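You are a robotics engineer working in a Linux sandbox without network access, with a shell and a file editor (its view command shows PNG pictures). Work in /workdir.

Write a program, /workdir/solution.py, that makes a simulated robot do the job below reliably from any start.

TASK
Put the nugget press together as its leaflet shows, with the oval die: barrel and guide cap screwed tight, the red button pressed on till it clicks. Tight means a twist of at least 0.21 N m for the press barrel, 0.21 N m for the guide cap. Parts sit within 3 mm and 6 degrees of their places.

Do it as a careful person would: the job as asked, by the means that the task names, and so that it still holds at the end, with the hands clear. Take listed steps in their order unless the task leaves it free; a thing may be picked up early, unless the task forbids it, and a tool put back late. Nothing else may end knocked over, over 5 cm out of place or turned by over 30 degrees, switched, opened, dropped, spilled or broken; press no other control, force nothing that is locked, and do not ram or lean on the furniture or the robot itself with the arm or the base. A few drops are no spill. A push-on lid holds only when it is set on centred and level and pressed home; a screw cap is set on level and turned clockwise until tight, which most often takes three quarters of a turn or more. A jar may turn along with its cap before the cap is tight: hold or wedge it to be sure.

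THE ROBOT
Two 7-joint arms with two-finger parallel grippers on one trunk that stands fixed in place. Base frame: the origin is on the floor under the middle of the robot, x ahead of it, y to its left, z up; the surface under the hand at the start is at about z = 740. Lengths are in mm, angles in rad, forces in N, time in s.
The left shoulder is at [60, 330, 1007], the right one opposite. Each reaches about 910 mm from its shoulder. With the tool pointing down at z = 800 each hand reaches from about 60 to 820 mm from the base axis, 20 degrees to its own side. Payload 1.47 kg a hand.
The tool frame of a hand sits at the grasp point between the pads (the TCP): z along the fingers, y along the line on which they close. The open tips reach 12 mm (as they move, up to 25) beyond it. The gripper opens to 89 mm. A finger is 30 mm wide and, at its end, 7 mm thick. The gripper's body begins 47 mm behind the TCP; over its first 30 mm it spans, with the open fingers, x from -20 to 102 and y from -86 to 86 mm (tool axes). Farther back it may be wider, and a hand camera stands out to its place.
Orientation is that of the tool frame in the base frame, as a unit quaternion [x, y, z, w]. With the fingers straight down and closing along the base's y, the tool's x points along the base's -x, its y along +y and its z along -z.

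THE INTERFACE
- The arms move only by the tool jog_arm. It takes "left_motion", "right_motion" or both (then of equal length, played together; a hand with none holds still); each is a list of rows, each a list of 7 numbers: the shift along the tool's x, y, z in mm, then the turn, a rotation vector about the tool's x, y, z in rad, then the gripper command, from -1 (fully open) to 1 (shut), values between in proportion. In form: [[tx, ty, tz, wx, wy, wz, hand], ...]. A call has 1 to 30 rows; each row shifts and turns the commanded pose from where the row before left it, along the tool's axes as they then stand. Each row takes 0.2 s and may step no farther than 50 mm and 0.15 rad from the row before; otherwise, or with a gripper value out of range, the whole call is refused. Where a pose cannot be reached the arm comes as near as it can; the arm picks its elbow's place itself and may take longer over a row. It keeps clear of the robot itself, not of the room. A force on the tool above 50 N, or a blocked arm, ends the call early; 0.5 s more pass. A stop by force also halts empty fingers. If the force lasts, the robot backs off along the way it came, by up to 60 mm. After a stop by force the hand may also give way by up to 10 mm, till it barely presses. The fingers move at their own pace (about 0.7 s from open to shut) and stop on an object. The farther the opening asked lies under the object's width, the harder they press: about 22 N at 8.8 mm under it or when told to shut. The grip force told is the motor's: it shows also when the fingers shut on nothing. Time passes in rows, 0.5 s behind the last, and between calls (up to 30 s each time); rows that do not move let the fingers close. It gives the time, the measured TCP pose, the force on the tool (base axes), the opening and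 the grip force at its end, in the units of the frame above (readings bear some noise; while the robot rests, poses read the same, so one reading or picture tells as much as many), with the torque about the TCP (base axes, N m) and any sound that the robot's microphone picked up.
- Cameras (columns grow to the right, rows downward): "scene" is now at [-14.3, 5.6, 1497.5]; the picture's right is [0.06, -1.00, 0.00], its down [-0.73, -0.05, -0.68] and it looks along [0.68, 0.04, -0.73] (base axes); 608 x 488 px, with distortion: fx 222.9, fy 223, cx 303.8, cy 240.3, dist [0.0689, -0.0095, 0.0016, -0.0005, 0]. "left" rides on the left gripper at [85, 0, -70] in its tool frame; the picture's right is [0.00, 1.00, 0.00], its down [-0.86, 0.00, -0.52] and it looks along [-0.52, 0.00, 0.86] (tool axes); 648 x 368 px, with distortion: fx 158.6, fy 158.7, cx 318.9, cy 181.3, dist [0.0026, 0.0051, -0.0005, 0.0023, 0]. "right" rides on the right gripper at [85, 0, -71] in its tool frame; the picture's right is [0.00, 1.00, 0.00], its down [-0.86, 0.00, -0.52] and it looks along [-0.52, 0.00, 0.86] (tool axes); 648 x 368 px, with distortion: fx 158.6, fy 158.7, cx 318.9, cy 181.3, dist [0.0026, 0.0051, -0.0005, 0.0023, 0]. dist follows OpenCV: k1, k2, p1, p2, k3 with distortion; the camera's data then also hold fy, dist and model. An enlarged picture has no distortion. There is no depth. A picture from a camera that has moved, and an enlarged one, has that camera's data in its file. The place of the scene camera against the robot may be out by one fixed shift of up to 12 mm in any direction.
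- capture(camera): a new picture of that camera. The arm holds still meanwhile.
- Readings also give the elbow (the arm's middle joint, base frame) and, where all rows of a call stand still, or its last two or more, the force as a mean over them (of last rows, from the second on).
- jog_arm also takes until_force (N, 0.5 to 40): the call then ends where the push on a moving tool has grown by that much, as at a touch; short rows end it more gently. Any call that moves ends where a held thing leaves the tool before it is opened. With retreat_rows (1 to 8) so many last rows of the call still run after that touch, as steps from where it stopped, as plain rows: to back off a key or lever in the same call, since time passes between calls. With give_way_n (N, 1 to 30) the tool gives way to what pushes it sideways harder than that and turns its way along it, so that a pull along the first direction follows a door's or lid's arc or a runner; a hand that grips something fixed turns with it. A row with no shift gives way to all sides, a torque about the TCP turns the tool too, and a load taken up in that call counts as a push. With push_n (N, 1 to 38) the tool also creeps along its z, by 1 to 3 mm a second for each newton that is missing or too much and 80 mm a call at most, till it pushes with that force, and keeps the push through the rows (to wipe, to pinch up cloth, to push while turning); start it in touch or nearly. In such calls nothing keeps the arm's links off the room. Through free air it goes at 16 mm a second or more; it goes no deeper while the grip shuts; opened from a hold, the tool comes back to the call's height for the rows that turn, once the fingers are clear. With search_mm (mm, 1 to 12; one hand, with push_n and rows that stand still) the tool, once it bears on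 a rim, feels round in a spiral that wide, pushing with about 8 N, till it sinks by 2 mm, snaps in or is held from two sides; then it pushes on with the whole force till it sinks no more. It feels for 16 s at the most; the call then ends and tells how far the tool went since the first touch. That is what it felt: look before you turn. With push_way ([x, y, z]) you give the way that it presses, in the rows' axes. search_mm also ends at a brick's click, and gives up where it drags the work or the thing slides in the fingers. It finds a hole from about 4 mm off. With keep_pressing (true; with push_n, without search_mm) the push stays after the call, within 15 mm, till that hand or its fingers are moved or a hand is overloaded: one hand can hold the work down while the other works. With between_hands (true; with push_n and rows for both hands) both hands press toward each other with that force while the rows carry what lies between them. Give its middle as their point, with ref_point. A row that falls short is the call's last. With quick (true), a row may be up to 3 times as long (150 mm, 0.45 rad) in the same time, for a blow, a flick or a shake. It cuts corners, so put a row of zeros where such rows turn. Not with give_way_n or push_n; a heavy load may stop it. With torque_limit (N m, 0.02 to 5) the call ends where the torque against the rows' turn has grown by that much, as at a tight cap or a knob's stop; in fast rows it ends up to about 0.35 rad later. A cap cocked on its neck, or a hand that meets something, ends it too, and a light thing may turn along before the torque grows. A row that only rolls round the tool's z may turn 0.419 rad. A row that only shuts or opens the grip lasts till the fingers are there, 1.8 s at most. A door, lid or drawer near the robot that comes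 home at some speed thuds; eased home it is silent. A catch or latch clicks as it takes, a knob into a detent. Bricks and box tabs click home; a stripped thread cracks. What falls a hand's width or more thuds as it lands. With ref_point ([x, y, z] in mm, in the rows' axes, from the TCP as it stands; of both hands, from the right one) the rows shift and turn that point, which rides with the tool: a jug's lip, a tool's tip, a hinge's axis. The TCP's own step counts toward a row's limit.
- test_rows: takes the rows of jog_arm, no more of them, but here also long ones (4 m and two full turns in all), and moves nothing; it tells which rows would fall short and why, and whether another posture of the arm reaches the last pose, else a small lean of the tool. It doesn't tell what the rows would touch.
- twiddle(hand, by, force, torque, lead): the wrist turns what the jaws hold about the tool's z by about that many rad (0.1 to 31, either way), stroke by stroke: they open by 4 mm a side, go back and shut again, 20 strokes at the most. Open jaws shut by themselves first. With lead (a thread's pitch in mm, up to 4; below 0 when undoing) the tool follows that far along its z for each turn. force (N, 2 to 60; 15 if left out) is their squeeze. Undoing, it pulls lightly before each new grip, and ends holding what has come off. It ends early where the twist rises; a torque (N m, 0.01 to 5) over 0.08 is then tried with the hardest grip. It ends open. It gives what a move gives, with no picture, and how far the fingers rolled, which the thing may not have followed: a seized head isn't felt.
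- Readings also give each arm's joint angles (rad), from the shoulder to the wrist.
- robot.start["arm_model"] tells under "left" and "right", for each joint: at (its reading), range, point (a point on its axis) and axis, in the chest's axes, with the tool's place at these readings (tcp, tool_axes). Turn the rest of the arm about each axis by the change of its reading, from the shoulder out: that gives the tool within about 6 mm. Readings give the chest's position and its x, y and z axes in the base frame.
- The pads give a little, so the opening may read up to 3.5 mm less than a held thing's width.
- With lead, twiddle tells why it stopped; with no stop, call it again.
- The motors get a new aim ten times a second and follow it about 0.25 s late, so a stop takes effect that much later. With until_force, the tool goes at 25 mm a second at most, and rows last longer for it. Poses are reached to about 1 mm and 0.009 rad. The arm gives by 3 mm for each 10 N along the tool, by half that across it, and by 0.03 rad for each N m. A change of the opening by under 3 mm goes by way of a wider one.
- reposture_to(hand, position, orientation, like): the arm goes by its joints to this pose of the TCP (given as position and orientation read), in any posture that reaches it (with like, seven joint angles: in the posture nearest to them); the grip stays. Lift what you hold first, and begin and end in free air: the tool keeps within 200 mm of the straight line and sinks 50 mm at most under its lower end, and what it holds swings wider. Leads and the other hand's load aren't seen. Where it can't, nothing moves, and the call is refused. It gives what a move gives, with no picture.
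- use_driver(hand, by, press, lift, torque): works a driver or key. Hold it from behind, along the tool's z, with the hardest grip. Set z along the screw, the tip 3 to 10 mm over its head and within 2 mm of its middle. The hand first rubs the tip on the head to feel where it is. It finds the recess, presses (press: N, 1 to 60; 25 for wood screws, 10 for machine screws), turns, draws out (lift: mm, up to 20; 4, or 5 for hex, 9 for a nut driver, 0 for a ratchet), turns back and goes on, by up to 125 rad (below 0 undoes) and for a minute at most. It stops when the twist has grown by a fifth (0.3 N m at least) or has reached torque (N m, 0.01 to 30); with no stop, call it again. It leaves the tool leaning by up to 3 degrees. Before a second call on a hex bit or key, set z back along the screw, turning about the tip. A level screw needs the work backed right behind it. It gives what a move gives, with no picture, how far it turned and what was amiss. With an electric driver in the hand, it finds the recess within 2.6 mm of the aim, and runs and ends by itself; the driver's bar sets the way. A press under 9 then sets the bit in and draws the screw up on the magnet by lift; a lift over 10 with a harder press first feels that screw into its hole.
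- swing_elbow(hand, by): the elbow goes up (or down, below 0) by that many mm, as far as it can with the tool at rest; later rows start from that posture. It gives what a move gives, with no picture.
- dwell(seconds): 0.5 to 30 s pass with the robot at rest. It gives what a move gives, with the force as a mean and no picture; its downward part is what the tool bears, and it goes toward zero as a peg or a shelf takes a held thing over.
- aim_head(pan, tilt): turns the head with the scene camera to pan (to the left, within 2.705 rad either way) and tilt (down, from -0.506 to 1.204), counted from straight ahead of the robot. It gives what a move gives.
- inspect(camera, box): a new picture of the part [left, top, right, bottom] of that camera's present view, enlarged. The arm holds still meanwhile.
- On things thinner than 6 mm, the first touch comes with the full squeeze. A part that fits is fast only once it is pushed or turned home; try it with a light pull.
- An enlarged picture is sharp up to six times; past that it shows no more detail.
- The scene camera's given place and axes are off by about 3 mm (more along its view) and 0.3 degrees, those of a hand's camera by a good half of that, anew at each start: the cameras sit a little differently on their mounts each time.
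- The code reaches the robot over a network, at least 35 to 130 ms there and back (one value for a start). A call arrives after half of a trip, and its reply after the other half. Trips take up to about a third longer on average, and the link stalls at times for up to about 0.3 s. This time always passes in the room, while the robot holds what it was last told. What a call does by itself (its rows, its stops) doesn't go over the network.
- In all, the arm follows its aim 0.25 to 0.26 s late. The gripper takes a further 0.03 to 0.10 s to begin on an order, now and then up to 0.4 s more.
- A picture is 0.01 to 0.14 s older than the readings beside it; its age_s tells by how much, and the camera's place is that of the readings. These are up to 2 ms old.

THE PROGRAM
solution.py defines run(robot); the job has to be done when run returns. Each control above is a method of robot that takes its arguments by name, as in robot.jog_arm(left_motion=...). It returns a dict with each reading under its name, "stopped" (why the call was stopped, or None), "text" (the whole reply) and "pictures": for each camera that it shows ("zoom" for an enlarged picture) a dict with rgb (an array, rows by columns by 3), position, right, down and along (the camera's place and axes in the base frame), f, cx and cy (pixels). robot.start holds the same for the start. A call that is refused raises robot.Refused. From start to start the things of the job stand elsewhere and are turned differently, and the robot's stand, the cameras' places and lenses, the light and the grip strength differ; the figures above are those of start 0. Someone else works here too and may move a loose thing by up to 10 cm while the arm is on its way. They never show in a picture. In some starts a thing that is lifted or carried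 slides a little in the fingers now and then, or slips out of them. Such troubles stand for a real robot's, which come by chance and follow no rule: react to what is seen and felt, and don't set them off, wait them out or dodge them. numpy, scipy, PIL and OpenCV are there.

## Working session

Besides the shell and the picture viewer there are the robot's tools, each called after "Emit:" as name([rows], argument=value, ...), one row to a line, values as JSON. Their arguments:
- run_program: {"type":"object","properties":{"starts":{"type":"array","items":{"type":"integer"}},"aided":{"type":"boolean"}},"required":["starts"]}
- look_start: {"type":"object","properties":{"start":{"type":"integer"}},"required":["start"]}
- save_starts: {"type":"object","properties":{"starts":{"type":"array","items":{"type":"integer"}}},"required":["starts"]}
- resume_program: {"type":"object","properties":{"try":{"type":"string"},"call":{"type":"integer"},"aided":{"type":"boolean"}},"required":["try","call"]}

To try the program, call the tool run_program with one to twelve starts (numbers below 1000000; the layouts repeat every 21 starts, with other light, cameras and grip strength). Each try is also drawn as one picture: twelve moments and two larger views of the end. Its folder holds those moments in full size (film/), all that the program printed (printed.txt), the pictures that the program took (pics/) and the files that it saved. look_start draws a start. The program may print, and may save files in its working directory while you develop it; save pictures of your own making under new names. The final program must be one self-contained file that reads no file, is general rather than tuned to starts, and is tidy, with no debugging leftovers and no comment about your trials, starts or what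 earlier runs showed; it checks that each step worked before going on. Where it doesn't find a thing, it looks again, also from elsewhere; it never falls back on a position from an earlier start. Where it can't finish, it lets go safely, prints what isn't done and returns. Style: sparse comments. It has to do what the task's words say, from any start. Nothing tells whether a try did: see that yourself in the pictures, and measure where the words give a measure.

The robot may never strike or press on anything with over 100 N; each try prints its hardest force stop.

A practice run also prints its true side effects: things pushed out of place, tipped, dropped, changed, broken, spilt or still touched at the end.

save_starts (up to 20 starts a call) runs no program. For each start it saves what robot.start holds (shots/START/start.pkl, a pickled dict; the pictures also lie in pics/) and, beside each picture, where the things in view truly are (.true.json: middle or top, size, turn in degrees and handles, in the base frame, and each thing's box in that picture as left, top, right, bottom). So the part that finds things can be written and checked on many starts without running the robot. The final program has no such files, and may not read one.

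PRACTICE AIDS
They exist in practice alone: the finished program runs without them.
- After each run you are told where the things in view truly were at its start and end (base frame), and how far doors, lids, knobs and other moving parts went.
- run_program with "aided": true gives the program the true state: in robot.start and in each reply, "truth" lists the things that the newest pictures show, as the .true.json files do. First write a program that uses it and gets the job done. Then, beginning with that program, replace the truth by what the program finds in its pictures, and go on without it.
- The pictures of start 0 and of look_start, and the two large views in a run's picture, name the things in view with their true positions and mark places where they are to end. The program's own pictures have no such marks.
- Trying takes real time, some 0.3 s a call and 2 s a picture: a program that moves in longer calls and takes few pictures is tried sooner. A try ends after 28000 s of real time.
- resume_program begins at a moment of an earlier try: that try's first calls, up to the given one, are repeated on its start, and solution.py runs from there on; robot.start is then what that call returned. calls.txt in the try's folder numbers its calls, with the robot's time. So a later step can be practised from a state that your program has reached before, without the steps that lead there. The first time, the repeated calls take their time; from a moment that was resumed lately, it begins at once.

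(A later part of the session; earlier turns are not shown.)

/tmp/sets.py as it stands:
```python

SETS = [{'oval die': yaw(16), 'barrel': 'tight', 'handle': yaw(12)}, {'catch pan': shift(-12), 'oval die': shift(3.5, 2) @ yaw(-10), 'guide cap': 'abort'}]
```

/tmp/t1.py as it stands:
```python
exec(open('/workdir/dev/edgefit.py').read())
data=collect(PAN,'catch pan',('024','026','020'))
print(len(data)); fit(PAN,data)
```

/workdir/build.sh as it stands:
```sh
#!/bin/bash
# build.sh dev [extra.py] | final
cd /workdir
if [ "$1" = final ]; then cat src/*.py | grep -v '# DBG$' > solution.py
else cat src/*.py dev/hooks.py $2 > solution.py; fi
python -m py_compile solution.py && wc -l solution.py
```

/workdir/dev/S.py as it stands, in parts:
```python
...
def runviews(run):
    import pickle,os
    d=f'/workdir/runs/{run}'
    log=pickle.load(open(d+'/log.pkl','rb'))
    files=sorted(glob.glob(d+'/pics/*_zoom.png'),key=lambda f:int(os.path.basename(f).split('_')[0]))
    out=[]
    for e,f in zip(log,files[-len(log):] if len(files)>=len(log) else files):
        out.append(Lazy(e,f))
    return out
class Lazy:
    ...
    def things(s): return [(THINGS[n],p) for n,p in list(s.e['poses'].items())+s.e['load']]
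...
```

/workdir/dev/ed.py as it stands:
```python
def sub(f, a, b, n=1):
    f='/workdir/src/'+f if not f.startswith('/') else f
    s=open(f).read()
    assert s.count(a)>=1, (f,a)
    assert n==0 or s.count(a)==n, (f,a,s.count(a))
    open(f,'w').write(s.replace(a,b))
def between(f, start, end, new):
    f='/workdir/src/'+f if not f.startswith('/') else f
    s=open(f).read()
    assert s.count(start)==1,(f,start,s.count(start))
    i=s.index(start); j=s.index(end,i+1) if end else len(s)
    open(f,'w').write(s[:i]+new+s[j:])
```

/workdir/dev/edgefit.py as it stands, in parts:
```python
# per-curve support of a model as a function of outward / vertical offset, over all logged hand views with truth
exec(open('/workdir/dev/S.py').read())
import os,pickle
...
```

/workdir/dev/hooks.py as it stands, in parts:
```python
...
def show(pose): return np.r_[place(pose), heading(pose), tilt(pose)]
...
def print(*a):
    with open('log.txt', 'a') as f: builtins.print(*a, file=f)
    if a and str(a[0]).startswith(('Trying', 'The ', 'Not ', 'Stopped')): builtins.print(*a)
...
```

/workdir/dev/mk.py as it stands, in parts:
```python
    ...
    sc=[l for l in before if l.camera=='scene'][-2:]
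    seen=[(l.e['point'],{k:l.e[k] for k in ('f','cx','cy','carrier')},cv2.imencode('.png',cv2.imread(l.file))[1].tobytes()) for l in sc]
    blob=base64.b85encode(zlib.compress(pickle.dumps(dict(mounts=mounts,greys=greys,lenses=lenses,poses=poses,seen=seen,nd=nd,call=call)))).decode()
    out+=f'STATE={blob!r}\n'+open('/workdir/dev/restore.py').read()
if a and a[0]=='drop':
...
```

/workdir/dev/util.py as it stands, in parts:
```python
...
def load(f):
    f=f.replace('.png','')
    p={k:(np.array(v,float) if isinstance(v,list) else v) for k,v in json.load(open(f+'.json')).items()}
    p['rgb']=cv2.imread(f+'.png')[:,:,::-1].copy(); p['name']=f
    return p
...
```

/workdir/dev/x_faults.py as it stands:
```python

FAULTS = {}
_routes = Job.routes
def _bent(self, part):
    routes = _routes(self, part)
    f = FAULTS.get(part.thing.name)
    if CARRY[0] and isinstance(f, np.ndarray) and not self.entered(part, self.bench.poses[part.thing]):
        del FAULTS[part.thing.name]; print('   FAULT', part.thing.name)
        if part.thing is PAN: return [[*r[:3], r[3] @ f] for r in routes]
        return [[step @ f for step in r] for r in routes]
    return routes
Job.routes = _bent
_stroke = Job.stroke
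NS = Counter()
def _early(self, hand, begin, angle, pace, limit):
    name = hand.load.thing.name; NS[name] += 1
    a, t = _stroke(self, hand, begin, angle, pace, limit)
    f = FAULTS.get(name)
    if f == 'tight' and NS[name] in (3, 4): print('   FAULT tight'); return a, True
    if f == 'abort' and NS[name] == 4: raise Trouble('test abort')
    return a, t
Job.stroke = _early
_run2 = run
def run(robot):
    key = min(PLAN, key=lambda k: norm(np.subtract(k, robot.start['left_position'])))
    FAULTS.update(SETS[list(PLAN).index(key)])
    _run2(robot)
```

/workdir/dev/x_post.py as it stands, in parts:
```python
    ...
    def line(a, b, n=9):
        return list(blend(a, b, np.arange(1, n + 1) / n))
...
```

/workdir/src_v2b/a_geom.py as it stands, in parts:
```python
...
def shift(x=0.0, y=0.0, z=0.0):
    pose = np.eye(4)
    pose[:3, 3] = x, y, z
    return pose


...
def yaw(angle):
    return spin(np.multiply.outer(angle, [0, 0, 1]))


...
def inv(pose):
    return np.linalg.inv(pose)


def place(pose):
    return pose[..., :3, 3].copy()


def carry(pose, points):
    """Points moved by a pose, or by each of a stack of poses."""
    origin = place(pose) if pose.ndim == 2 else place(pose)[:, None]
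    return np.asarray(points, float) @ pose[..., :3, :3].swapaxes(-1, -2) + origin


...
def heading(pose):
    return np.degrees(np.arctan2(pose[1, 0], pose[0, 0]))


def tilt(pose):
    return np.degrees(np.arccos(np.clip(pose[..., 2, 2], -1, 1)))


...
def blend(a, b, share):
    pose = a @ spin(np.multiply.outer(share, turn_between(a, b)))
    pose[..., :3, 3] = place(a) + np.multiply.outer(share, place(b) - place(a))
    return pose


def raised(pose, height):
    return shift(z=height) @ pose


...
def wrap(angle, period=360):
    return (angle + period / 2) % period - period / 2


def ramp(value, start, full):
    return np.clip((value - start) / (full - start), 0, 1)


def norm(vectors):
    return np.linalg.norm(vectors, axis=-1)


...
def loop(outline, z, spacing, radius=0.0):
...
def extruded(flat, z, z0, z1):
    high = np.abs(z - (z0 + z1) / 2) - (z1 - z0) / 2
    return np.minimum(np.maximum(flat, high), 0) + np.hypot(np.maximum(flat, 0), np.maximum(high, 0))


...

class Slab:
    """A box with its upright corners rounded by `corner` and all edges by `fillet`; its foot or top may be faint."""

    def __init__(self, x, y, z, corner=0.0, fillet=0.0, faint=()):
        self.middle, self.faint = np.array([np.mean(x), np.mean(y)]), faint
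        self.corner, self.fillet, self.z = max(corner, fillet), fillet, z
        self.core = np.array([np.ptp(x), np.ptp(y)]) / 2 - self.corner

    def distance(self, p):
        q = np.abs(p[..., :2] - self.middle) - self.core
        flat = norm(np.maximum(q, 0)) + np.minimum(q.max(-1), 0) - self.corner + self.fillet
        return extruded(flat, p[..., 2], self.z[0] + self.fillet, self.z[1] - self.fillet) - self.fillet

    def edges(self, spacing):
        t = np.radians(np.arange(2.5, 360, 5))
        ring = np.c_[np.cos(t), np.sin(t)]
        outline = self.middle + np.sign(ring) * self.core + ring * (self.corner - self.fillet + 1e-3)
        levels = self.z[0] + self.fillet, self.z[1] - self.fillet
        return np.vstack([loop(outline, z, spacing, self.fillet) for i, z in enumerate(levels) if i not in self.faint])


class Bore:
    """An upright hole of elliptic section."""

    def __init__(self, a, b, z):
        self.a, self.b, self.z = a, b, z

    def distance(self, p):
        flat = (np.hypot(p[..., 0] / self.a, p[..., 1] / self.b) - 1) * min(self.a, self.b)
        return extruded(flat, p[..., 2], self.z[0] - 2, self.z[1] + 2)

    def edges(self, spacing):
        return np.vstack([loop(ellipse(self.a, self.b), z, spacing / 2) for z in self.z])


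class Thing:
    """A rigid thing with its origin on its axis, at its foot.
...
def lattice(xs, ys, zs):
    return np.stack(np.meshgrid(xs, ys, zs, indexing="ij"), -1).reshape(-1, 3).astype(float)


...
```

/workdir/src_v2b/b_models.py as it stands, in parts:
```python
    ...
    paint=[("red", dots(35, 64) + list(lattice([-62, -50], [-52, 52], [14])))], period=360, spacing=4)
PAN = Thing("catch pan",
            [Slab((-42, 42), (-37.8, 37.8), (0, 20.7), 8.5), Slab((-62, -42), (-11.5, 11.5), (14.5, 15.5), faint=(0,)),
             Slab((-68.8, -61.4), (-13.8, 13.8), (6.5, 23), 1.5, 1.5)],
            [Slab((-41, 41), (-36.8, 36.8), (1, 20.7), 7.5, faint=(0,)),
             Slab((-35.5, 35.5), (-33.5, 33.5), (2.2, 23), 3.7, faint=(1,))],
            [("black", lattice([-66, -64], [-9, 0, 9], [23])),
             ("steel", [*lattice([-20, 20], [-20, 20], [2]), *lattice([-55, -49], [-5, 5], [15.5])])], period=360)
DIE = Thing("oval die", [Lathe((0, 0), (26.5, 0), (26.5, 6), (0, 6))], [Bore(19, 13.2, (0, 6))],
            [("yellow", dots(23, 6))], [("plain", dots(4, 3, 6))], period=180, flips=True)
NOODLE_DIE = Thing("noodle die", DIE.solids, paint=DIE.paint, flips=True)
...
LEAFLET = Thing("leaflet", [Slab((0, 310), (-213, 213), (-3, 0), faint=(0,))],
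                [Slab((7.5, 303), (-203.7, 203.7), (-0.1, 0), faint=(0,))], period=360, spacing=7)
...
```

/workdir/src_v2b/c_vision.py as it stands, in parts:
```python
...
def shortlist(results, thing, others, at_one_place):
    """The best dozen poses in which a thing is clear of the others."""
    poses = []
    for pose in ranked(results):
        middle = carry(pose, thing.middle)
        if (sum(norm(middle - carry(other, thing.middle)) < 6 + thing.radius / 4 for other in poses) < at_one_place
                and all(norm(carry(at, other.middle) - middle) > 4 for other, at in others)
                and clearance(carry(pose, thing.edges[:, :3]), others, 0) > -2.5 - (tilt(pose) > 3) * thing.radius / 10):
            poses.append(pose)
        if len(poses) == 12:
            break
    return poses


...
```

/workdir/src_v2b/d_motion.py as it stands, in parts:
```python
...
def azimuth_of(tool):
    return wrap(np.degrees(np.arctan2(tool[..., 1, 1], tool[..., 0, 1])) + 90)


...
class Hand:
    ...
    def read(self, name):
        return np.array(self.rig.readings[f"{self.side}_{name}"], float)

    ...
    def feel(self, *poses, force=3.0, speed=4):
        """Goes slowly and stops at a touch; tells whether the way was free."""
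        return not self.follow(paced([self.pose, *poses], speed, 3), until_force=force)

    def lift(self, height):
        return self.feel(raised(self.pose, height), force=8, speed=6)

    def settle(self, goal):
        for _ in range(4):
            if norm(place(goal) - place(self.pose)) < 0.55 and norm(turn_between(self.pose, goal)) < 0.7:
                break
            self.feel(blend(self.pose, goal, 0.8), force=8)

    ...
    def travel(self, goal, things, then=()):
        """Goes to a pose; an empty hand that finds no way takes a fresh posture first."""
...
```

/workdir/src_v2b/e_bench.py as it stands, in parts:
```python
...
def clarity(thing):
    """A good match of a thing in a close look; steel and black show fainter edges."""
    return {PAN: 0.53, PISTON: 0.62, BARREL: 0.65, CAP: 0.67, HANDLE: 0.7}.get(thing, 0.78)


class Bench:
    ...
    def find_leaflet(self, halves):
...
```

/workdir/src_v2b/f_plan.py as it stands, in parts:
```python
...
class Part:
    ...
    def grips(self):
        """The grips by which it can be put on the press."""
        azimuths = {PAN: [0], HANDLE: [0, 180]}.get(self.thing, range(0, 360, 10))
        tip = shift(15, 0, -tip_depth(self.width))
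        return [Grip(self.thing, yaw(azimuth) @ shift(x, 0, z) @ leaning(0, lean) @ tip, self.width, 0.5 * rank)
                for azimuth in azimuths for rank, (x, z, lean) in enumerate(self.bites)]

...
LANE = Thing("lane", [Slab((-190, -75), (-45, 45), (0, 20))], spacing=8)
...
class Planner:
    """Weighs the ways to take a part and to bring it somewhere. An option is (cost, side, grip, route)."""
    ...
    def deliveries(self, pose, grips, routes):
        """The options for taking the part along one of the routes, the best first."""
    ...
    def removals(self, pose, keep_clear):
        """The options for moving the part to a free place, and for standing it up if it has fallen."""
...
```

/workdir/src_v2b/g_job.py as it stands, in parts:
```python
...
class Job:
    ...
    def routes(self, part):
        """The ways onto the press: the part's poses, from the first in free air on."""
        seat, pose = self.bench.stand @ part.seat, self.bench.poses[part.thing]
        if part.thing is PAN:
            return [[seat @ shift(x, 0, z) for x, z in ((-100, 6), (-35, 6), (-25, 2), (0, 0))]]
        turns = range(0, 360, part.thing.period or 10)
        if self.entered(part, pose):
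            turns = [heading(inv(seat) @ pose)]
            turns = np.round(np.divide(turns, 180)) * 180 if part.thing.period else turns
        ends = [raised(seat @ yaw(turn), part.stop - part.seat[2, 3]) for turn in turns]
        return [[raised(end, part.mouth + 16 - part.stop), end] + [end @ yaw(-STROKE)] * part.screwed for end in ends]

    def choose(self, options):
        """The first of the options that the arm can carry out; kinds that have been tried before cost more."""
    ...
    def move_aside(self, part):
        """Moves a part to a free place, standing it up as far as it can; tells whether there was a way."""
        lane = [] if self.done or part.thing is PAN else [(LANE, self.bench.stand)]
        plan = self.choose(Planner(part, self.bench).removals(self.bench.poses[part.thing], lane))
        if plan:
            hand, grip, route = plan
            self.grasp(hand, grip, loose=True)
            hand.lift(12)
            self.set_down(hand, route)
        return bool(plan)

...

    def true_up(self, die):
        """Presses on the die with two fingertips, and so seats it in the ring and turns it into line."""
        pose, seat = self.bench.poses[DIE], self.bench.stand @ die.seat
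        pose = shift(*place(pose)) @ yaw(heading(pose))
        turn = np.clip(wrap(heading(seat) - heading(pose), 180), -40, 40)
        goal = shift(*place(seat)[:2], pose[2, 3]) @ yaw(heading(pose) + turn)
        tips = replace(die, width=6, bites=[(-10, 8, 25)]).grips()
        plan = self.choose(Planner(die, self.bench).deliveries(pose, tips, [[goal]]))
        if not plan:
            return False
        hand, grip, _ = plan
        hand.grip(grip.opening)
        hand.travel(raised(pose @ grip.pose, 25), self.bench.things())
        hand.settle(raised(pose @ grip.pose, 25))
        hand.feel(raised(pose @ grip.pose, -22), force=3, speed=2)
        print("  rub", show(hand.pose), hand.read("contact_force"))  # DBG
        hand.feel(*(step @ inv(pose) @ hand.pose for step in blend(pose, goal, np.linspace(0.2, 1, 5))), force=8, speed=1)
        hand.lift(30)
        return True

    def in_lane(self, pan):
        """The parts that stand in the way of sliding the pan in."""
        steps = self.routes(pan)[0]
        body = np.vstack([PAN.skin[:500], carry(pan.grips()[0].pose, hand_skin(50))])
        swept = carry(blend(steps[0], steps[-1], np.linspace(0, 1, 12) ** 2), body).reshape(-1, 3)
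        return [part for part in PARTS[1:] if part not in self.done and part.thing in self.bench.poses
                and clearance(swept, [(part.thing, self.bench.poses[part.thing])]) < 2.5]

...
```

```bash
cd /workdir && cat dev/ed.py && python - <<'E'
import sys; sys.path.insert(0,'dev')
from ed import *
between('a_geom.py','class Slab:','class Bore:','''class Slab:
    """A box with its upright corners rounded by `corner`, all edges by `fillet` and its foot drawn in by `taper`."""

    def __init__(self, x, y, z, corner=0.0, fillet=0.0, taper=0.0, faint=()):
        self.middle, self.faint = np.array([np.mean(x), np.mean(y)]), faint
        self.corner, self.fillet, self.taper, self.z = max(corner, fillet), fillet, taper, z
        self.core = np.array([np.ptp(x), np.ptp(y)]) / 2 - self.corner

    def distance(self, p):
        q, z = np.abs(p[..., :2] - self.middle) - self.core, p[..., 2]
        flat = norm(np.maximum(q, 0)) + np.minimum(q.max(-1), 0) - self.corner + self.fillet
        flat += self.taper * ramp(z, *self.z[::-1])
        return extruded(flat, z, self.z[0] + self.fillet, self.z[1] - self.fillet) - self.fillet

    def edges(self, spacing):
        t = np.radians(np.arange(2.5, 360, 5))
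        ring, radius = np.c_[np.cos(t), np.sin(t)], self.corner - self.fillet + 1e-3
        levels = (self.z[0] + self.fillet, radius - self.taper), (self.z[1] - self.fillet, radius)
        return np.vstack([loop(self.middle + np.sign(ring) * self.core + ring * r, z, spacing, self.fillet)
                          for i, (z, r) in enumerate(levels) if i not in self.faint])


''')
between('b_models.py','PAN = Thing','DIE = Thing','''PAN = Thing("catch pan",
            [Slab((-42, 42), (-37.8, 37.8), (0, 20.7), 8.5, taper=3.2),
             Slab((-62, -41), (-12, 12), (11.5, 12.5), faint=(0,)),
             Slab((-68.8, -60.8), (-13.8, 13.8), (6.5, 23), 1.5, 1.5)],
            [Slab((-41, 41), (-36.8, 36.8), (1, 20.7), 7.5, taper=3.2, faint=(0,)),
             Slab((-35.5, 35.5), (-33.5, 33.5), (2.2, 23), 3.7, faint=(1,))],
            [("black", lattice([-66, -64], [-9, 0, 9], [23]))],
            [("steel", [*lattice([-20, 20], [-20, 20], [2]), *lattice([-55, -49], [-5, 5], [12.5])])], period=360)
''')
E
sed -n '/^PAN =/,/^NOODLE/p' src/b_models.py | tail -5; cd dev && time python /tmp/t1.py | cut -c1-110 | head -32
```

```text
def sub(f, a, b, n=1):
    f='/workdir/src/'+f if not f.startswith('/') else f
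    s=open(f).read()
    assert s.count(a)>=1, (f,a)
    assert n==0 or s.count(a)==n, (f,a,s.count(a))
    open(f,'w').write(s.replace(a,b))
def between(f, start, end, new):
    f='/workdir/src/'+f if not f.startswith('/') else f
    s=open(f).read()
    assert s.count(start)==1,(f,start,s.count(start))
    i=s.index(start); j=s.index(end,i+1) if end else len(s)
    open(f,'w').write(s[:i]+new+s[j:])
            [("black", lattice([-66, -64], [-9, 0, 9], [23]))],
            [("steel", [*lattice([-20, 20], [-20, 20], [2]), *lattice([-55, -49], [-5, 5], [12.5])])], period=360)
DIE = Thing("oval die", [Lathe((0, 0), (26.5, 0), (26.5, 6), (0, 6))], [Bore(19, 13.2, (0, 6))],
            [("yellow", dots(23, 6))], [("plain", dots(4, 3, 6))], period=180, flips=True)
NOODLE_DIE = Thing("noodle die", DIE.solids, paint=DIE.paint, flips=True)
88
(0, 'x+', 0.0) 80 now 0.51 best 0.84 at out -4.0 z 0.0 | z0: 0.84 at -4.0
(0, 'c', 0.0) 129 now 0.46 best 0.66 at out -4.5 z 3.0 | z0: 0.51 at -3.5
(0, 'y', 0.0) 307 now 0.72 best 0.76 at out 0.5 z 1.0 | z0: 0.72 at 0.0
(0, 'x-', 0.0) 324 now 0.68 best 0.77 at out -3.5 z 2.5 | z0: 0.68 at 0.0
(0, 'x+', 20.7) 1059 now 0.65 best 0.93 at out -1.0 z 0.0 | z0: 0.93 at -1.0
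(0, 'c', 20.7) 848 now 0.64 best 0.73 at out -1.0 z 0.5 | z0: 0.68 at -1.0
(0, 'y', 20.7) 2659 now 0.67 best 0.76 at out -1.0 z 0.5 | z0: 0.73 at -1.0
(0, 'x-', 20.7) 1687 now 0.77 best 0.88 at out -1.0 z 0.5 | z0: 0.81 at -1.0
(1, 'c', 12.5) 63 now 0.09 best 0.82 at out -1.5 z 0.0 | z0: 0.82 at -1.5
(1, 'y', 12.5) 987 now 0.82 best 0.83 at out 0.0 z -0.5 | z0: 0.82 at 0.0
(1, 'x+', 12.5) 232 now 0.13 best 0.92 at out -1.0 z -0.5 | z0: 0.87 at -1.0
(2, 'c', 8.0) 52 now 0.42 best 0.57 at out -1.5 z -2.0 | z0: 0.53 at -1.0
(2, 'y', 8.0) 82 now 0.68 best 0.82 at out 0.0 z 0.5 | z0: 0.70 at -0.5
(2, 'x-', 8.0) 267 now 0.83 best 0.83 at out 0.0 z 0.0 | z0: 0.83 at 0.0
(2, 'x+', 8.0) 147 now 0.66 best 0.90 at out -0.5 z -1.0 | z0: 0.77 at -4.0
(2, 'c', 21.5) 73 now 0.84 best 0.84 at out 0.0 z 0.0 | z0: 0.84 at 0.0
(2, 'y', 21.5) 231 now 0.79 best 0.83 at out 0.0 z 0.5 | z0: 0.79 at 0.0
(2, 'x-', 21.5) 704 now 0.90 best 0.90 at out 0.0 z 0.0 | z0: 0.90 at 0.0
(2, 'x+', 21.5) 574 now 0.25 best 0.82 at out -1.0 z -0.5 | z0: 0.81 at -1.0
(3, 'x+', 20.7) 1055 now 0.93 best 0.93 at out 0.0 z 0.0 | z0: 0.93 at 0.0
(3, 'c', 20.7) 702 now 0.67 best 0.74 at out 0.0 z 0.5 | z0: 0.67 at 0.0
(3, 'y', 20.7) 2643 now 0.74 best 0.76 at out 0.0 z 0.5 | z0: 0.74 at 0.0
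(3, 'x-', 20.7) 1644 now 0.81 best 0.89 at out 0.0 z 0.5 | z0: 0.81 at 0.0
(4, 'x+', 2.2) 1130 now 0.59 best 0.65 at out 0.5 z 2.5 | z0: 0.59 at 0.0
(4, 'c', 2.2) 253 now 0.37 best 0.58 at out 0.0 z 2.0 | z0: 0.56 at 0.5
(4, 'y', 2.2) 2348 now 0.78 best 0.78 at out 0.0 z 0.0 | z0: 0.78 at 0.0
(4, 'x-', 2.2) 1151 now 0.77 best 0.77 at out 0.0 z -0.5 | z0: 0.77 at 0.0
match [0.47 0.59 0.72] seated [0.42 0.53 0.61]
real	1m25.408s
user	1m23.304s
sys	0m2.561s
```

```bash
cd /workdir && python - <<'E'
import sys; sys.path.insert(0,'dev')
from ed import *
sub('b_models.py','Slab((-62, -41), (-12, 12)','Slab((-62, -40.2), (-12, 12)')
sub('b_models.py','(-68.8, -60.8)','(-68.8, -61.5)')
sub('e_bench.py','PAN: 0.53','PAN: 0.56')
sub('c_vision.py','''                and all(norm(carry(at, other.middle) - middle) > 4 for other, at in others)
''','''                and all(norm((carry(at, other.middle) - middle) * [0.2, 0.2, 1]) > 4
                        for other, at in others if other.solids is thing.solids)
                and all(norm(carry(at, other.middle) - middle) > 4 for other, at in others)
''')
sub('g_job.py','''        lane = [] if self.done or part.thing is PAN else [(LANE, self.bench.stand)]
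        plan = self.choose(Planner(part, self.bench).removals(self.bench.poses[part.thing], lane))
''','''        poses, lanes = self.bench.poses, []
        if not self.done and part.thing is not PAN:
            lanes = [(LANE, self.bench.stand), (LANE, poses[PAN] @ shift(30))]
        plan = self.choose(Planner(part, self.bench).removals(poses[part.thing], lanes))
''')
sub('g_job.py','''        hand.feel(*(step @ inv(pose) @ hand.pose for step in blend(pose, goal, np.linspace(0.2, 1, 5))), force=8, speed=1)
''','''        pressed = inv(pose) @ raised(hand.pose, -5)
        hand.feel(*(blend(pose, goal, np.linspace(0, 1, 6)) @ pressed), force=15, speed=1)
        print("  rubbed", show(hand.pose), hand.read("contact_force"), hand.read("wrist_torque") * 100)  # DBG
''')
E
for r in runs/01[678]_* runs/02[0146]_*; do [ -f $r/log.txt ] && awk -v r=$r '/held/ && p {h=$0} /plan oval die/ {p=1; pl=$4" "$7$8$9$10} /true oval die/ && p && h && !ht {ht=$7} /examine oval die/ && p {getline; if ($6 ~ /^79[23]/) {print r, pl, "held yaw", ht, "seated", $4,$5,$6,$7,$8}; p=0; h=""; ht=""}' $r/log.txt; done | head -24
```

```text
runs/020_start1 right [(54,25),(40,25)] held yaw -88.0 seated [723.0, -69.0, 793.0] -93.0 0
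runs/020_start10 left [(0,25),(-20,25)] held yaw -91.0 seated [723.0, 31.0, 793.0] -93.0 0
runs/020_start11 left [(13,25),(-20,25)] held yaw -90.0 seated [723.0, 30.0, 793.0] -90.0 0
runs/020_start4 right [(68,25),(40,25)] held yaw -91.0 seated [723.0, -70.0, 793.0] -94.0 0
runs/020_start5 left [(-4,25),(-20,25)] held yaw -90.0 seated [723.0, 130.0, 793.0] -93.0 0
runs/020_start8 right [(53,25),(40,25)] held yaw -92.0 seated [723.0, -69.0, 793.0] -95.0 0
runs/024_start12 left [(7,25),(-20,25)] held yaw -90.0 seated [723.0, -20.0, 793.0] -90.0 0
runs/024_start13 right [(25,26),(10,25)] held yaw -92.0 seated [723.0, 30.0, 793.0] -94.0 0
runs/024_start14 right [(58,25),(40,25)] held yaw -91.0 seated [723.0, -70.0, 793.0] -93.0 0
runs/024_start15 left [(-22,40),(-10,32)] held yaw -89.0 seated [723.0, 30.0, 793.0] -89.0 0
runs/026_start16 right [(58,25),(56,25)] held yaw -75.0 seated [723.0, -70.0, 793.0] -77.0 0
runs/026_start16 right [(29,25),(20,25)] held yaw  seated [723.0, -69.0, 793.0] -78.0 0
runs/026_start16 right [(19,25),(10,25)] held yaw  seated [724.0, -69.0, 793.0] -78.0 0
runs/026_start16 left [(-18,26),(-30,25)] held yaw  seated [723.0, -69.0, 793.0] -78.0 0
runs/026_start16 left [(-40,25),(-50,25)] held yaw  seated [723.0, -69.0, 793.0] -79.0 0
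runs/026_start16 right [(-11,26),(-20,25)] held yaw  seated [724.0, -69.0, 793.0] -79.0 0
runs/026_start16 right [(21,25),(10,25)] held yaw  seated [723.0, -70.0, 793.0] -80.0 0
runs/026_start16 right [(29,26),(20,25)] held yaw  seated [723.0, -70.0, 793.0] -80.0 0
runs/026_start16 left [(-1,26),(-10,25)] held yaw  seated [723.0, -70.0, 793.0] -80.0 0
runs/026_start16 left [(-21,25),(-30,25)] held yaw  seated [723.0, -70.0, 793.0] -80.0 0
runs/026_start16 right [(-12,25),(-20,25)] held yaw  seated [723.0, -70.0, 793.0] -80.0 0
runs/026_start16 right [(57,25),(50,25)] held yaw  seated [724.0, -70.0, 793.0] -80.0 0
runs/026_start16 left [(-42,26),(-50,25)] held yaw  seated [724.0, -70.0, 793.0] -79.0 0
runs/026_start16 right [(89,26),(80,25)] held yaw  seated [724.0, -70.0, 793.0] -79.0 0
```

```bash
cd /workdir && cat > /tmp/t2.py <<'E'
import pickle,glob
for r in sorted(glob.glob('/workdir/runs/02[014]_*')):
    L=pickle.load(open(r+'/log.pkl','rb')); seq=[]
    for e in L:
        for t in e['truth'] or []:
            if t['name']=='oval die' and abs(t['centre'][2]-793)<2 and abs(t['centre'][0]-723)<3:
                if not seq or seq[-1][1]!=t['yaw']: seq.append((e['n'],t['yaw']))
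                last=e['n']
    print(r[-11:],seq,'last seen',last,'of',L[-1]['n'])
E
python /tmp/t2.py; python - <<'E'
import sys; sys.path.insert(0,'/workdir/dev')
from ed import *
sub('g_job.py','''        ends = [raised(seat @ yaw(turn), part.stop - part.seat[2, 3]) for turn in turns]
''','''        if part.thing is DIE:
            turns = np.add(turns, 2)  # it turns back a little as it drops into the ring
        ends = [raised(seat @ yaw(turn), part.stop - part.seat[2, 3]) for turn in turns]
''')
E
cat dev/restore.py | head -40; cat dev/drop.py
```

```text
/020_start1 [(116, -93.0)] last seen 842 of 842
020_start10 [(116, -93.0)] last seen 589 of 589
020_start11 [(149, -90.0)] last seen 542 of 542
/020_start4 [(153, -94.0)] last seen 705 of 705
/020_start5 [(118, -93.0)] last seen 542 of 542
/020_start8 [(145, -95.0)] last seen 671 of 671
/021_start1 [(446, -90.0)] last seen 1101 of 1101
024_start12 [(178, -90.0)] last seen 706 of 706
024_start13 [(183, -94.0)] last seen 688 of 688
024_start14 [(221, -93.0)] last seen 812 of 812
024_start15 [(219, -89.0), (344, -90.0)] last seen 797 of 797
import base64, zlib
STATE = pickle.loads(zlib.decompress(base64.b85decode(STATE)))
CALLS[0] = STATE['call']
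def _rinit(self, robot):
    self.robot, self.readings = robot, robot.start
    if 'left_position' not in self.readings: self.readings = robot.dwell(seconds=0.5); CALLS[0] += 1
    self.hands = {side: Hand(self, side) for side in SIDE}
    for h in self.hands.values(): h.opening = round(h.width)
    self.lenses, self.mounts, self.greys = STATE['lenses'], STATE['mounts'], STATE['greys']
Rig.__init__ = _rinit
def _prepare(self):
    T = {t.name: t for t in list(globals().values()) if isinstance(t, Thing)}
    b = self.bench
    b.poses = {T[n]: p for n, p in STATE['poses'].items()}
    halves = []
    for point, e, png in STATE['seen']:
        v = View(dict(e, rgb=cv2.imdecode(np.frombuffer(png, np.uint8), 1)[:, :, ::-1]), 'scene', e['carrier'], STATE['mounts']['scene']); v.grey = STATE['greys']['scene']
        halves.append((point, v))
    b.last_seen = {t: halves for t in T.values()}
    if LEAFLET not in b.poses or tilt(b.poses[LEAFLET]) < 30: b.find_leaflet(halves)
    for part in PARTS[:STATE['nd']]:
        b.poses[part.thing] = b.stand @ part.seat; self.fast.add(part)
Job.prepare = _prepare
_move = Hand.move
def _dropping(self, *legs, speed=30):
    todo = [d for d in DROPS if self.load and d[0] in self.load.thing.name]
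    if not todo or len(legs) < 3 or CARRY[0] != 'install':
        return _move(self, *legs, speed=speed)
    DROPS.remove(todo[0])
    path = [self.pose]
    for leg in legs:
        if norm(place(leg[-1]) - place(path[-1])) > 1 or norm(turn_between(path[-1], leg[-1])) > 0.5:
            path += paced([path[-1], *leg], speed, 7)
    k = min(int(todo[0][1] * len(path)), len(path) - 1)
    rows = self.rows(path + [path[-1]] * 4)[:k + 3]
    for r in rows[k:]: r[6] = 1 - 2 * min(self.load.width + 25, 89) / 89
    print('   DROP', self.load.thing.name, show(path[k] @ inv(self.load.pose)))
    for first in range(0, len(rows), 30):
        self.rig.call('jog_arm', **{f'{self.side}_motion': rows[first:first + 30]})
    self.rig.call('dwell', seconds=1.0)
    self.rig.call('jog_arm', **{f'{self.side}_motion': self.rows([self.pose])})
    self.parked = False
    raise Trouble(f'the {self.load.thing.name} slipped from the fingers (test)')
Hand.move = _dropping
CARRY = ['']
_install = Job.install
def _inst(self, part):
    CARRY[0] = 'install'
    try: return _install(self, part)
    finally: CARRY[0] = ''
Job.install = _inst

_run = run
def run(robot):
    if PLAN:
        key = min(PLAN, key=lambda k: norm(np.subtract(k, robot.start['left_position'])))
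        DROPS.extend(PLAN[key]); print('   drops', DROPS)
    _run(robot)
```

```bash
cd /workdir && grep -h "drops" runs/026_start1[67]/log.txt; python dev/mk.py drop 16=piston:0.9,button:0.9 17=sleeve:0.92,handle:0.9 /tmp/sets.py dev/x_faults.py
```

```text
   drops [('button', 0.9)]
   drops [('piston', 0.9), ('sleeve', 0.92), ('handle', 0.9)]
1920 solution.py
```

Emit:
run_program(starts=[16,17], aided=true)

```text
start 16: the program ran to its end; ended at 1325 s after 545 calls; force stops 0; side effects: none; picture: runs/027_start16/film.png
truly, at the start (base frame, mm): catch pan middle [706.0, -199.0, 751.0], turned -86.0 degrees; oval die middle [580.0, 62.0, 758.0], turned -72.0 degrees; press piston middle [713.0, 128.0, 801.0], turned -98.0 degrees; portion sleeve middle [605.0, -92.0, 747.0], turned 33.0 degrees; press handle middle [711.0, -282.0, 747.0], turned -3.0 degrees; press barrel middle [539.0, -61.0, 773.0], turned -79.0 degrees; guide cap middle [581.0, -173.0, 753.0], turned -101.0 degrees; handle button middle [623.0, -281.0, 748.0], turned 88.0 degrees; noodle die middle [584.0, 148.0, 758.0], turned -92.0 degrees; die board middle [582.0, 105.0, 747.0], turned -92.0 degrees; enamel pot cover middle [598.0, 340.0, 761.0], turned -90.0 degrees; nugget press stand middle [713.0, -70.0, 772.0], turned -90.0 degrees; gauze strainer middle [726.0, 262.0, 752.0], turned -90.0 degrees
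truly, at the end (base frame, mm): catch pan middle [711.0, -69.0, 765.0], turned -90.0 degrees; oval die middle [723.0, -70.0, 793.0], turned -75.0 degrees; press piston middle [713.0, 128.0, 801.0], turned -98.0 degrees; portion sleeve middle [595.0, -93.0, 747.0], turned 33.0 degrees; press handle middle [711.0, -282.0, 747.0], turned -3.0 degrees; press barrel middle [673.0, 50.0, 773.0], turned -79.0 degrees; guide cap middle [581.0, -173.0, 753.0], turned -101.0 degrees; handle button middle [623.0, -281.0, 748.0], turned 88.0 degrees; gold divider middle [568.0, -607.0, 768.0], turned -90.0 degrees; gold divider middle [568.0, -637.0, 768.0], turned -90.0 degrees; divider holder middle [568.0, -622.0, 749.0], turned -90.0 degrees; charcoal cartridge middle [588.0, 530.0, 761.0], turned -90.0 degrees; party box cover middle [628.0, -472.0, 757.0], turned 0.0 degrees; filter bowl middle [723.0, 597.0, 772.0], turned -90.0 degrees; oil filter pot middle [723.0, 425.0, 790.0], turned -90.0 degrees; roll rack middle [730.0, -760.0, 749.0], turned 0.0 degrees
Trying again: the barrel is not where it was.
Stopped: the oval die could not be put in its place.
Not in place: oval die, barrel, piston, guide cap, sleeve, handle, button.

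start 17: the program ran to its end; ended at 1018 s after 537 calls; force stops 0; side effects: none; picture: runs/027_start17/film.png
truly, at the start (base frame, mm): catch pan middle [697.0, -133.0, 751.0], turned -91.0 degrees; oval die middle [598.0, 137.0, 758.0], turned -70.0 degrees; press piston middle [719.0, 168.0, 801.0], turned 80.0 degrees; portion sleeve middle [528.0, 134.0, 747.0], turned 57.0 degrees; press handle middle [656.0, -227.0, 747.0], turned 179.0 degrees; press barrel middle [572.0, 18.0, 773.0], turned -156.0 degrees; guide cap middle [551.0, -104.0, 753.0], turned -86.0 degrees; handle button middle [564.0, -208.0, 748.0], turned 133.0 degrees; party box cover middle [628.0, -372.0, 757.0], turned 0.0 degrees; noodle die middle [598.0, 223.0, 758.0], turned -90.0 degrees; die board middle [598.0, 180.0, 747.0], turned -90.0 degrees; gold divider middle [568.0, -507.0, 768.0], turned -90.0 degrees; gold divider middle [568.0, -537.0, 768.0], turned -90.0 degrees; divider holder middle [568.0, -522.0, 749.0], turned -90.0 degrees; nugget press stand middle [713.0, 30.0, 772.0], turned -90.0 degrees; enamel pot cover middle [598.0, 440.0, 761.0], turned -90.0 degrees
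truly, at the end (base frame, mm): catch pan middle [710.0, 30.0, 765.0], turned -89.0 degrees; oval die middle [723.0, 31.0, 793.0], turned -98.0 degrees; press piston middle [719.0, 168.0, 801.0], turned 80.0 degrees; portion sleeve middle [528.0, 134.0, 747.0], turned 57.0 degrees; press handle middle [656.0, -227.0, 747.0], turned 179.0 degrees; press barrel middle [693.0, 251.0, 773.0], turned -177.0 degrees; guide cap middle [551.0, -104.0, 753.0], turned -86.0 degrees; handle button middle [564.0, -208.0, 748.0], turned 133.0 degrees; gold divider middle [568.0, -537.0, 768.0], turned -90.0 degrees; gold divider middle [568.0, -507.0, 768.0], turned -90.0 degrees; charcoal cartridge middle [588.0, 630.0, 761.0], turned -90.0 degrees; divider holder middle [568.0, -522.0, 749.0], turned -90.0 degrees; oil filter pot middle [723.0, 525.0, 790.0], turned -90.0 degrees; enamel pot cover middle [598.0, 440.0, 761.0], turned -90.0 degrees; filter bowl middle [723.0, 697.0, 772.0], turned -90.0 degrees; roll rack middle [730.0, -660.0, 749.0], turned 0.0 degrees
Stopped: the oval die could not be put in its place.
Not in place: oval die, barrel, piston, guide cap, sleeve, handle, button.
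```

```bash
cd /workdir; for s in 16 17; do echo == $s; grep -A60 "FAULT oval" runs/027_start$s/log.txt | grep "rub\|true oval\|STOP\|plan" | cut -c1-150 | head -22; done; grep -n "FAULT catch" -A14 runs/027_start17/log.txt | cut -c1-140 | grep -v "no way"
```

```text
== 16
  plan oval die right 52.5 az/lean [(57, 25), (58, 25)] [723.1 -69.7 803.  -72.    0. ] cpu 150
      true oval die [580.0, 62.0, 758.0] -72.0 0 [755.0, 761.0]
      true oval die [580.0, 62.0, 758.0] -72.0 0 [755.0, 761.0]
      true oval die [724.0, -70.0, 825.0] -72.0 0 [822.0, 829.0]
      true oval die [723.0, -69.0, 793.0] -75.0 0 [790.0, 796.0]
  plan oval die right 6 az/lean [(34, 26), (20, 25)] [723.1 -69.7 790.7  90.    0. ] cpu 177
  rub [718.4 -73.1 825.   34.1 155.1] [ 0.7 -0.3  0.1]
  rubbed [718.  -72.1 824.9  20.1 154.8] [-0.5 -1.3  6. ] [0. 6. 6.]
      true oval die [723.0, -69.0, 793.0] -74.0 0 [790.0, 796.0]
  plan oval die right 6 az/lean [(25, 26), (10, 25)] [723.1 -69.7 790.8  90.    0. ] cpu 198
  rub [717.1 -71.7 825.   25.5 154.9] [-0.3 -0.7  0.7]
  rubbed [717.6 -70.1 825.   10.2 155. ] [-0.5 -0.4  5. ] [6. 6. 9.]
      true oval die [723.0, -70.0, 793.0] -75.0 0 [790.0, 796.0]
  plan oval die left 6 az/lean [(-26, 26), (-40, 25)] [723.1 -69.7 790.7  90.    0. ] cpu 221
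  rub [717.3 -67.1 825.  -26.3 154.7] [0.  0.5 0.7]
  rubbed [718.6 -66.3 824.9 -39.5 154.7] [0.4 0.  5.8] [-1.  2.  1.]
      true oval die [723.0, -70.0, 793.0] -75.0 0 [790.0, 796.0]
  plan oval die left 6 az/lean [(-34, 25), (-50, 25)] [723.1 -69.7 790.4  90.    0. ] cpu 243
  rub [716.7 -65.8 824.8 -34.2 154.9] [-0.2 -0.2  0.1]
  rubbed [719.  -65.8 824.9 -50.1 154.7] [ 0.  -1.2  5.6] [4. 5. 1.]
      true oval die [723.0, -70.0, 793.0] -75.0 0 [790.0, 796.0]
  plan oval die right 6 az/lean [(-5, 26), (-20, 25)] [723.1 -69.7 790.3  90.    0. ] cpu 266
== 17
  plan oval die left 52.5 az/lean [(-2, 25), (-28, 25)] [725.   26.9 803.  -98.1   0. ] cpu 132
      true oval die [598.0, 137.0, 758.0] -70.0 0 [755.0, 761.0]
      true oval die [598.0, 137.0, 758.0] -70.0 0 [755.0, 761.0]
      true oval die [726.0, 27.0, 823.0] -97.0 0 [820.0, 826.0]
      true oval die [722.0, 30.0, 793.0] -100.0 0 [790.0, 796.0]
  plan oval die right 6 az/lean [(23, 27), (30, 25)] [722.9  30.4 790.1  89.9   0. ] cpu 139
  rub [717.3  28.  825.   23.1 154.9] [-0.4 -0.6  0.6]
  rubbed [717.5  27.7 825.   29.7 154.6] [-1.4 -1.   7.4] [-7.  4. -4.]
      true oval die [723.0, 31.0, 793.0] -99.0 0 [790.0, 796.0]
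  plan oval die left 6 az/lean [(-18, 25), (-10, 25)] [722.9  30.4 790.8  89.9   0. ] cpu 142
  rub [716.7  32.6 824.9 -17.5 155. ] [0.1 1.3 1.3]
  rubbed [718.7  31.9 824.7 -10.1 154.6] [1.  0.4 4.9] [ 9. -4. -1.]
      true oval die [723.0, 31.0, 793.0] -98.0 0 [790.0, 796.0]
  plan oval die right 6 az/lean [(43, 26), (50, 25)] [722.9  30.4 790.3  89.9   0. ] cpu 145
  rub [718.3  26.2 825.   42.8 155.1] [ 0.3 -0.2  0.5]
  rubbed [719.   26.5 824.9  49.8 154.6] [-1.1  0.1  6.6] [-3.  6. -8.]
      true oval die [723.0, 31.0, 793.0] -98.0 0 [790.0, 796.0]
  plan oval die right 6 az/lean [(2, 25), (10, 25)] [722.9  30.4 790.8  89.9   0. ] cpu 147
  rub [715.7  30.1 825.    2.1 155. ] [ 0.4 -0.6  0.5]
  rubbed [716.5  31.  824.9   9.7 154.4] [-1.   1.   5.7] [-2.  4. -4.]
      true oval die [723.0, 31.0, 793.0] -98.0 0 [790.0, 796.0]
  plan oval die left 6 az/lean [(-57, 25), (-50, 25)] [722.9  30.4 790.7  89.9   0. ] cpu 150
37:   FAULT catch pan
38-  options 8 [0.3, 0.4, 0.8] cpu 97
39-  plan catch pan right 28 az/lean [(0, 30), (0, 30)] [711.4  30.4 754.   -0.1   0. ] cpu 98
40-  track catch pan 0.71 [ 709.9 -132.9  740.    -0.8    0. ]
41-      true catch pan [697.0, -133.0, 751.0] -91.0 0 [740.0, 763.0]
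42-  track catch pan 0.67 [ 710.3 -133.   740.    -0.9    0. ]
43-      true catch pan [697.0, -133.0, 751.0] -91.0 0 [740.0, 763.0]
44-  at grip [0.7 0.1 0.9] [0.4 1.3 0.3]
45-  width 28.2 27.6 [ 0.1 -0.5  0.4]
46-  held 0.78 [623.4  30.5 760.1  -0.1   0.4] was [623.6  30.4 759.7   0.    0.5]
47-      true catch pan [610.0, 31.0, 771.0] -90.0 0 [759.0, 783.0]
48-  slid [711.3  30.3 755.9  -0.2   0.1] [ 0.4 -0.4 -0.3]
49-  lowered [711.9  30.9 754.7  -0.1   0.1] [ 0.1 -0.8  0.1]
50-  examine catch pan 0.54 [712.6  30.1 756.2  -0.1   3.2] [126] cpu 122
51-      true catch pan [698.0, 31.0, 765.0] -90.0 0 [754.0, 777.0]
```

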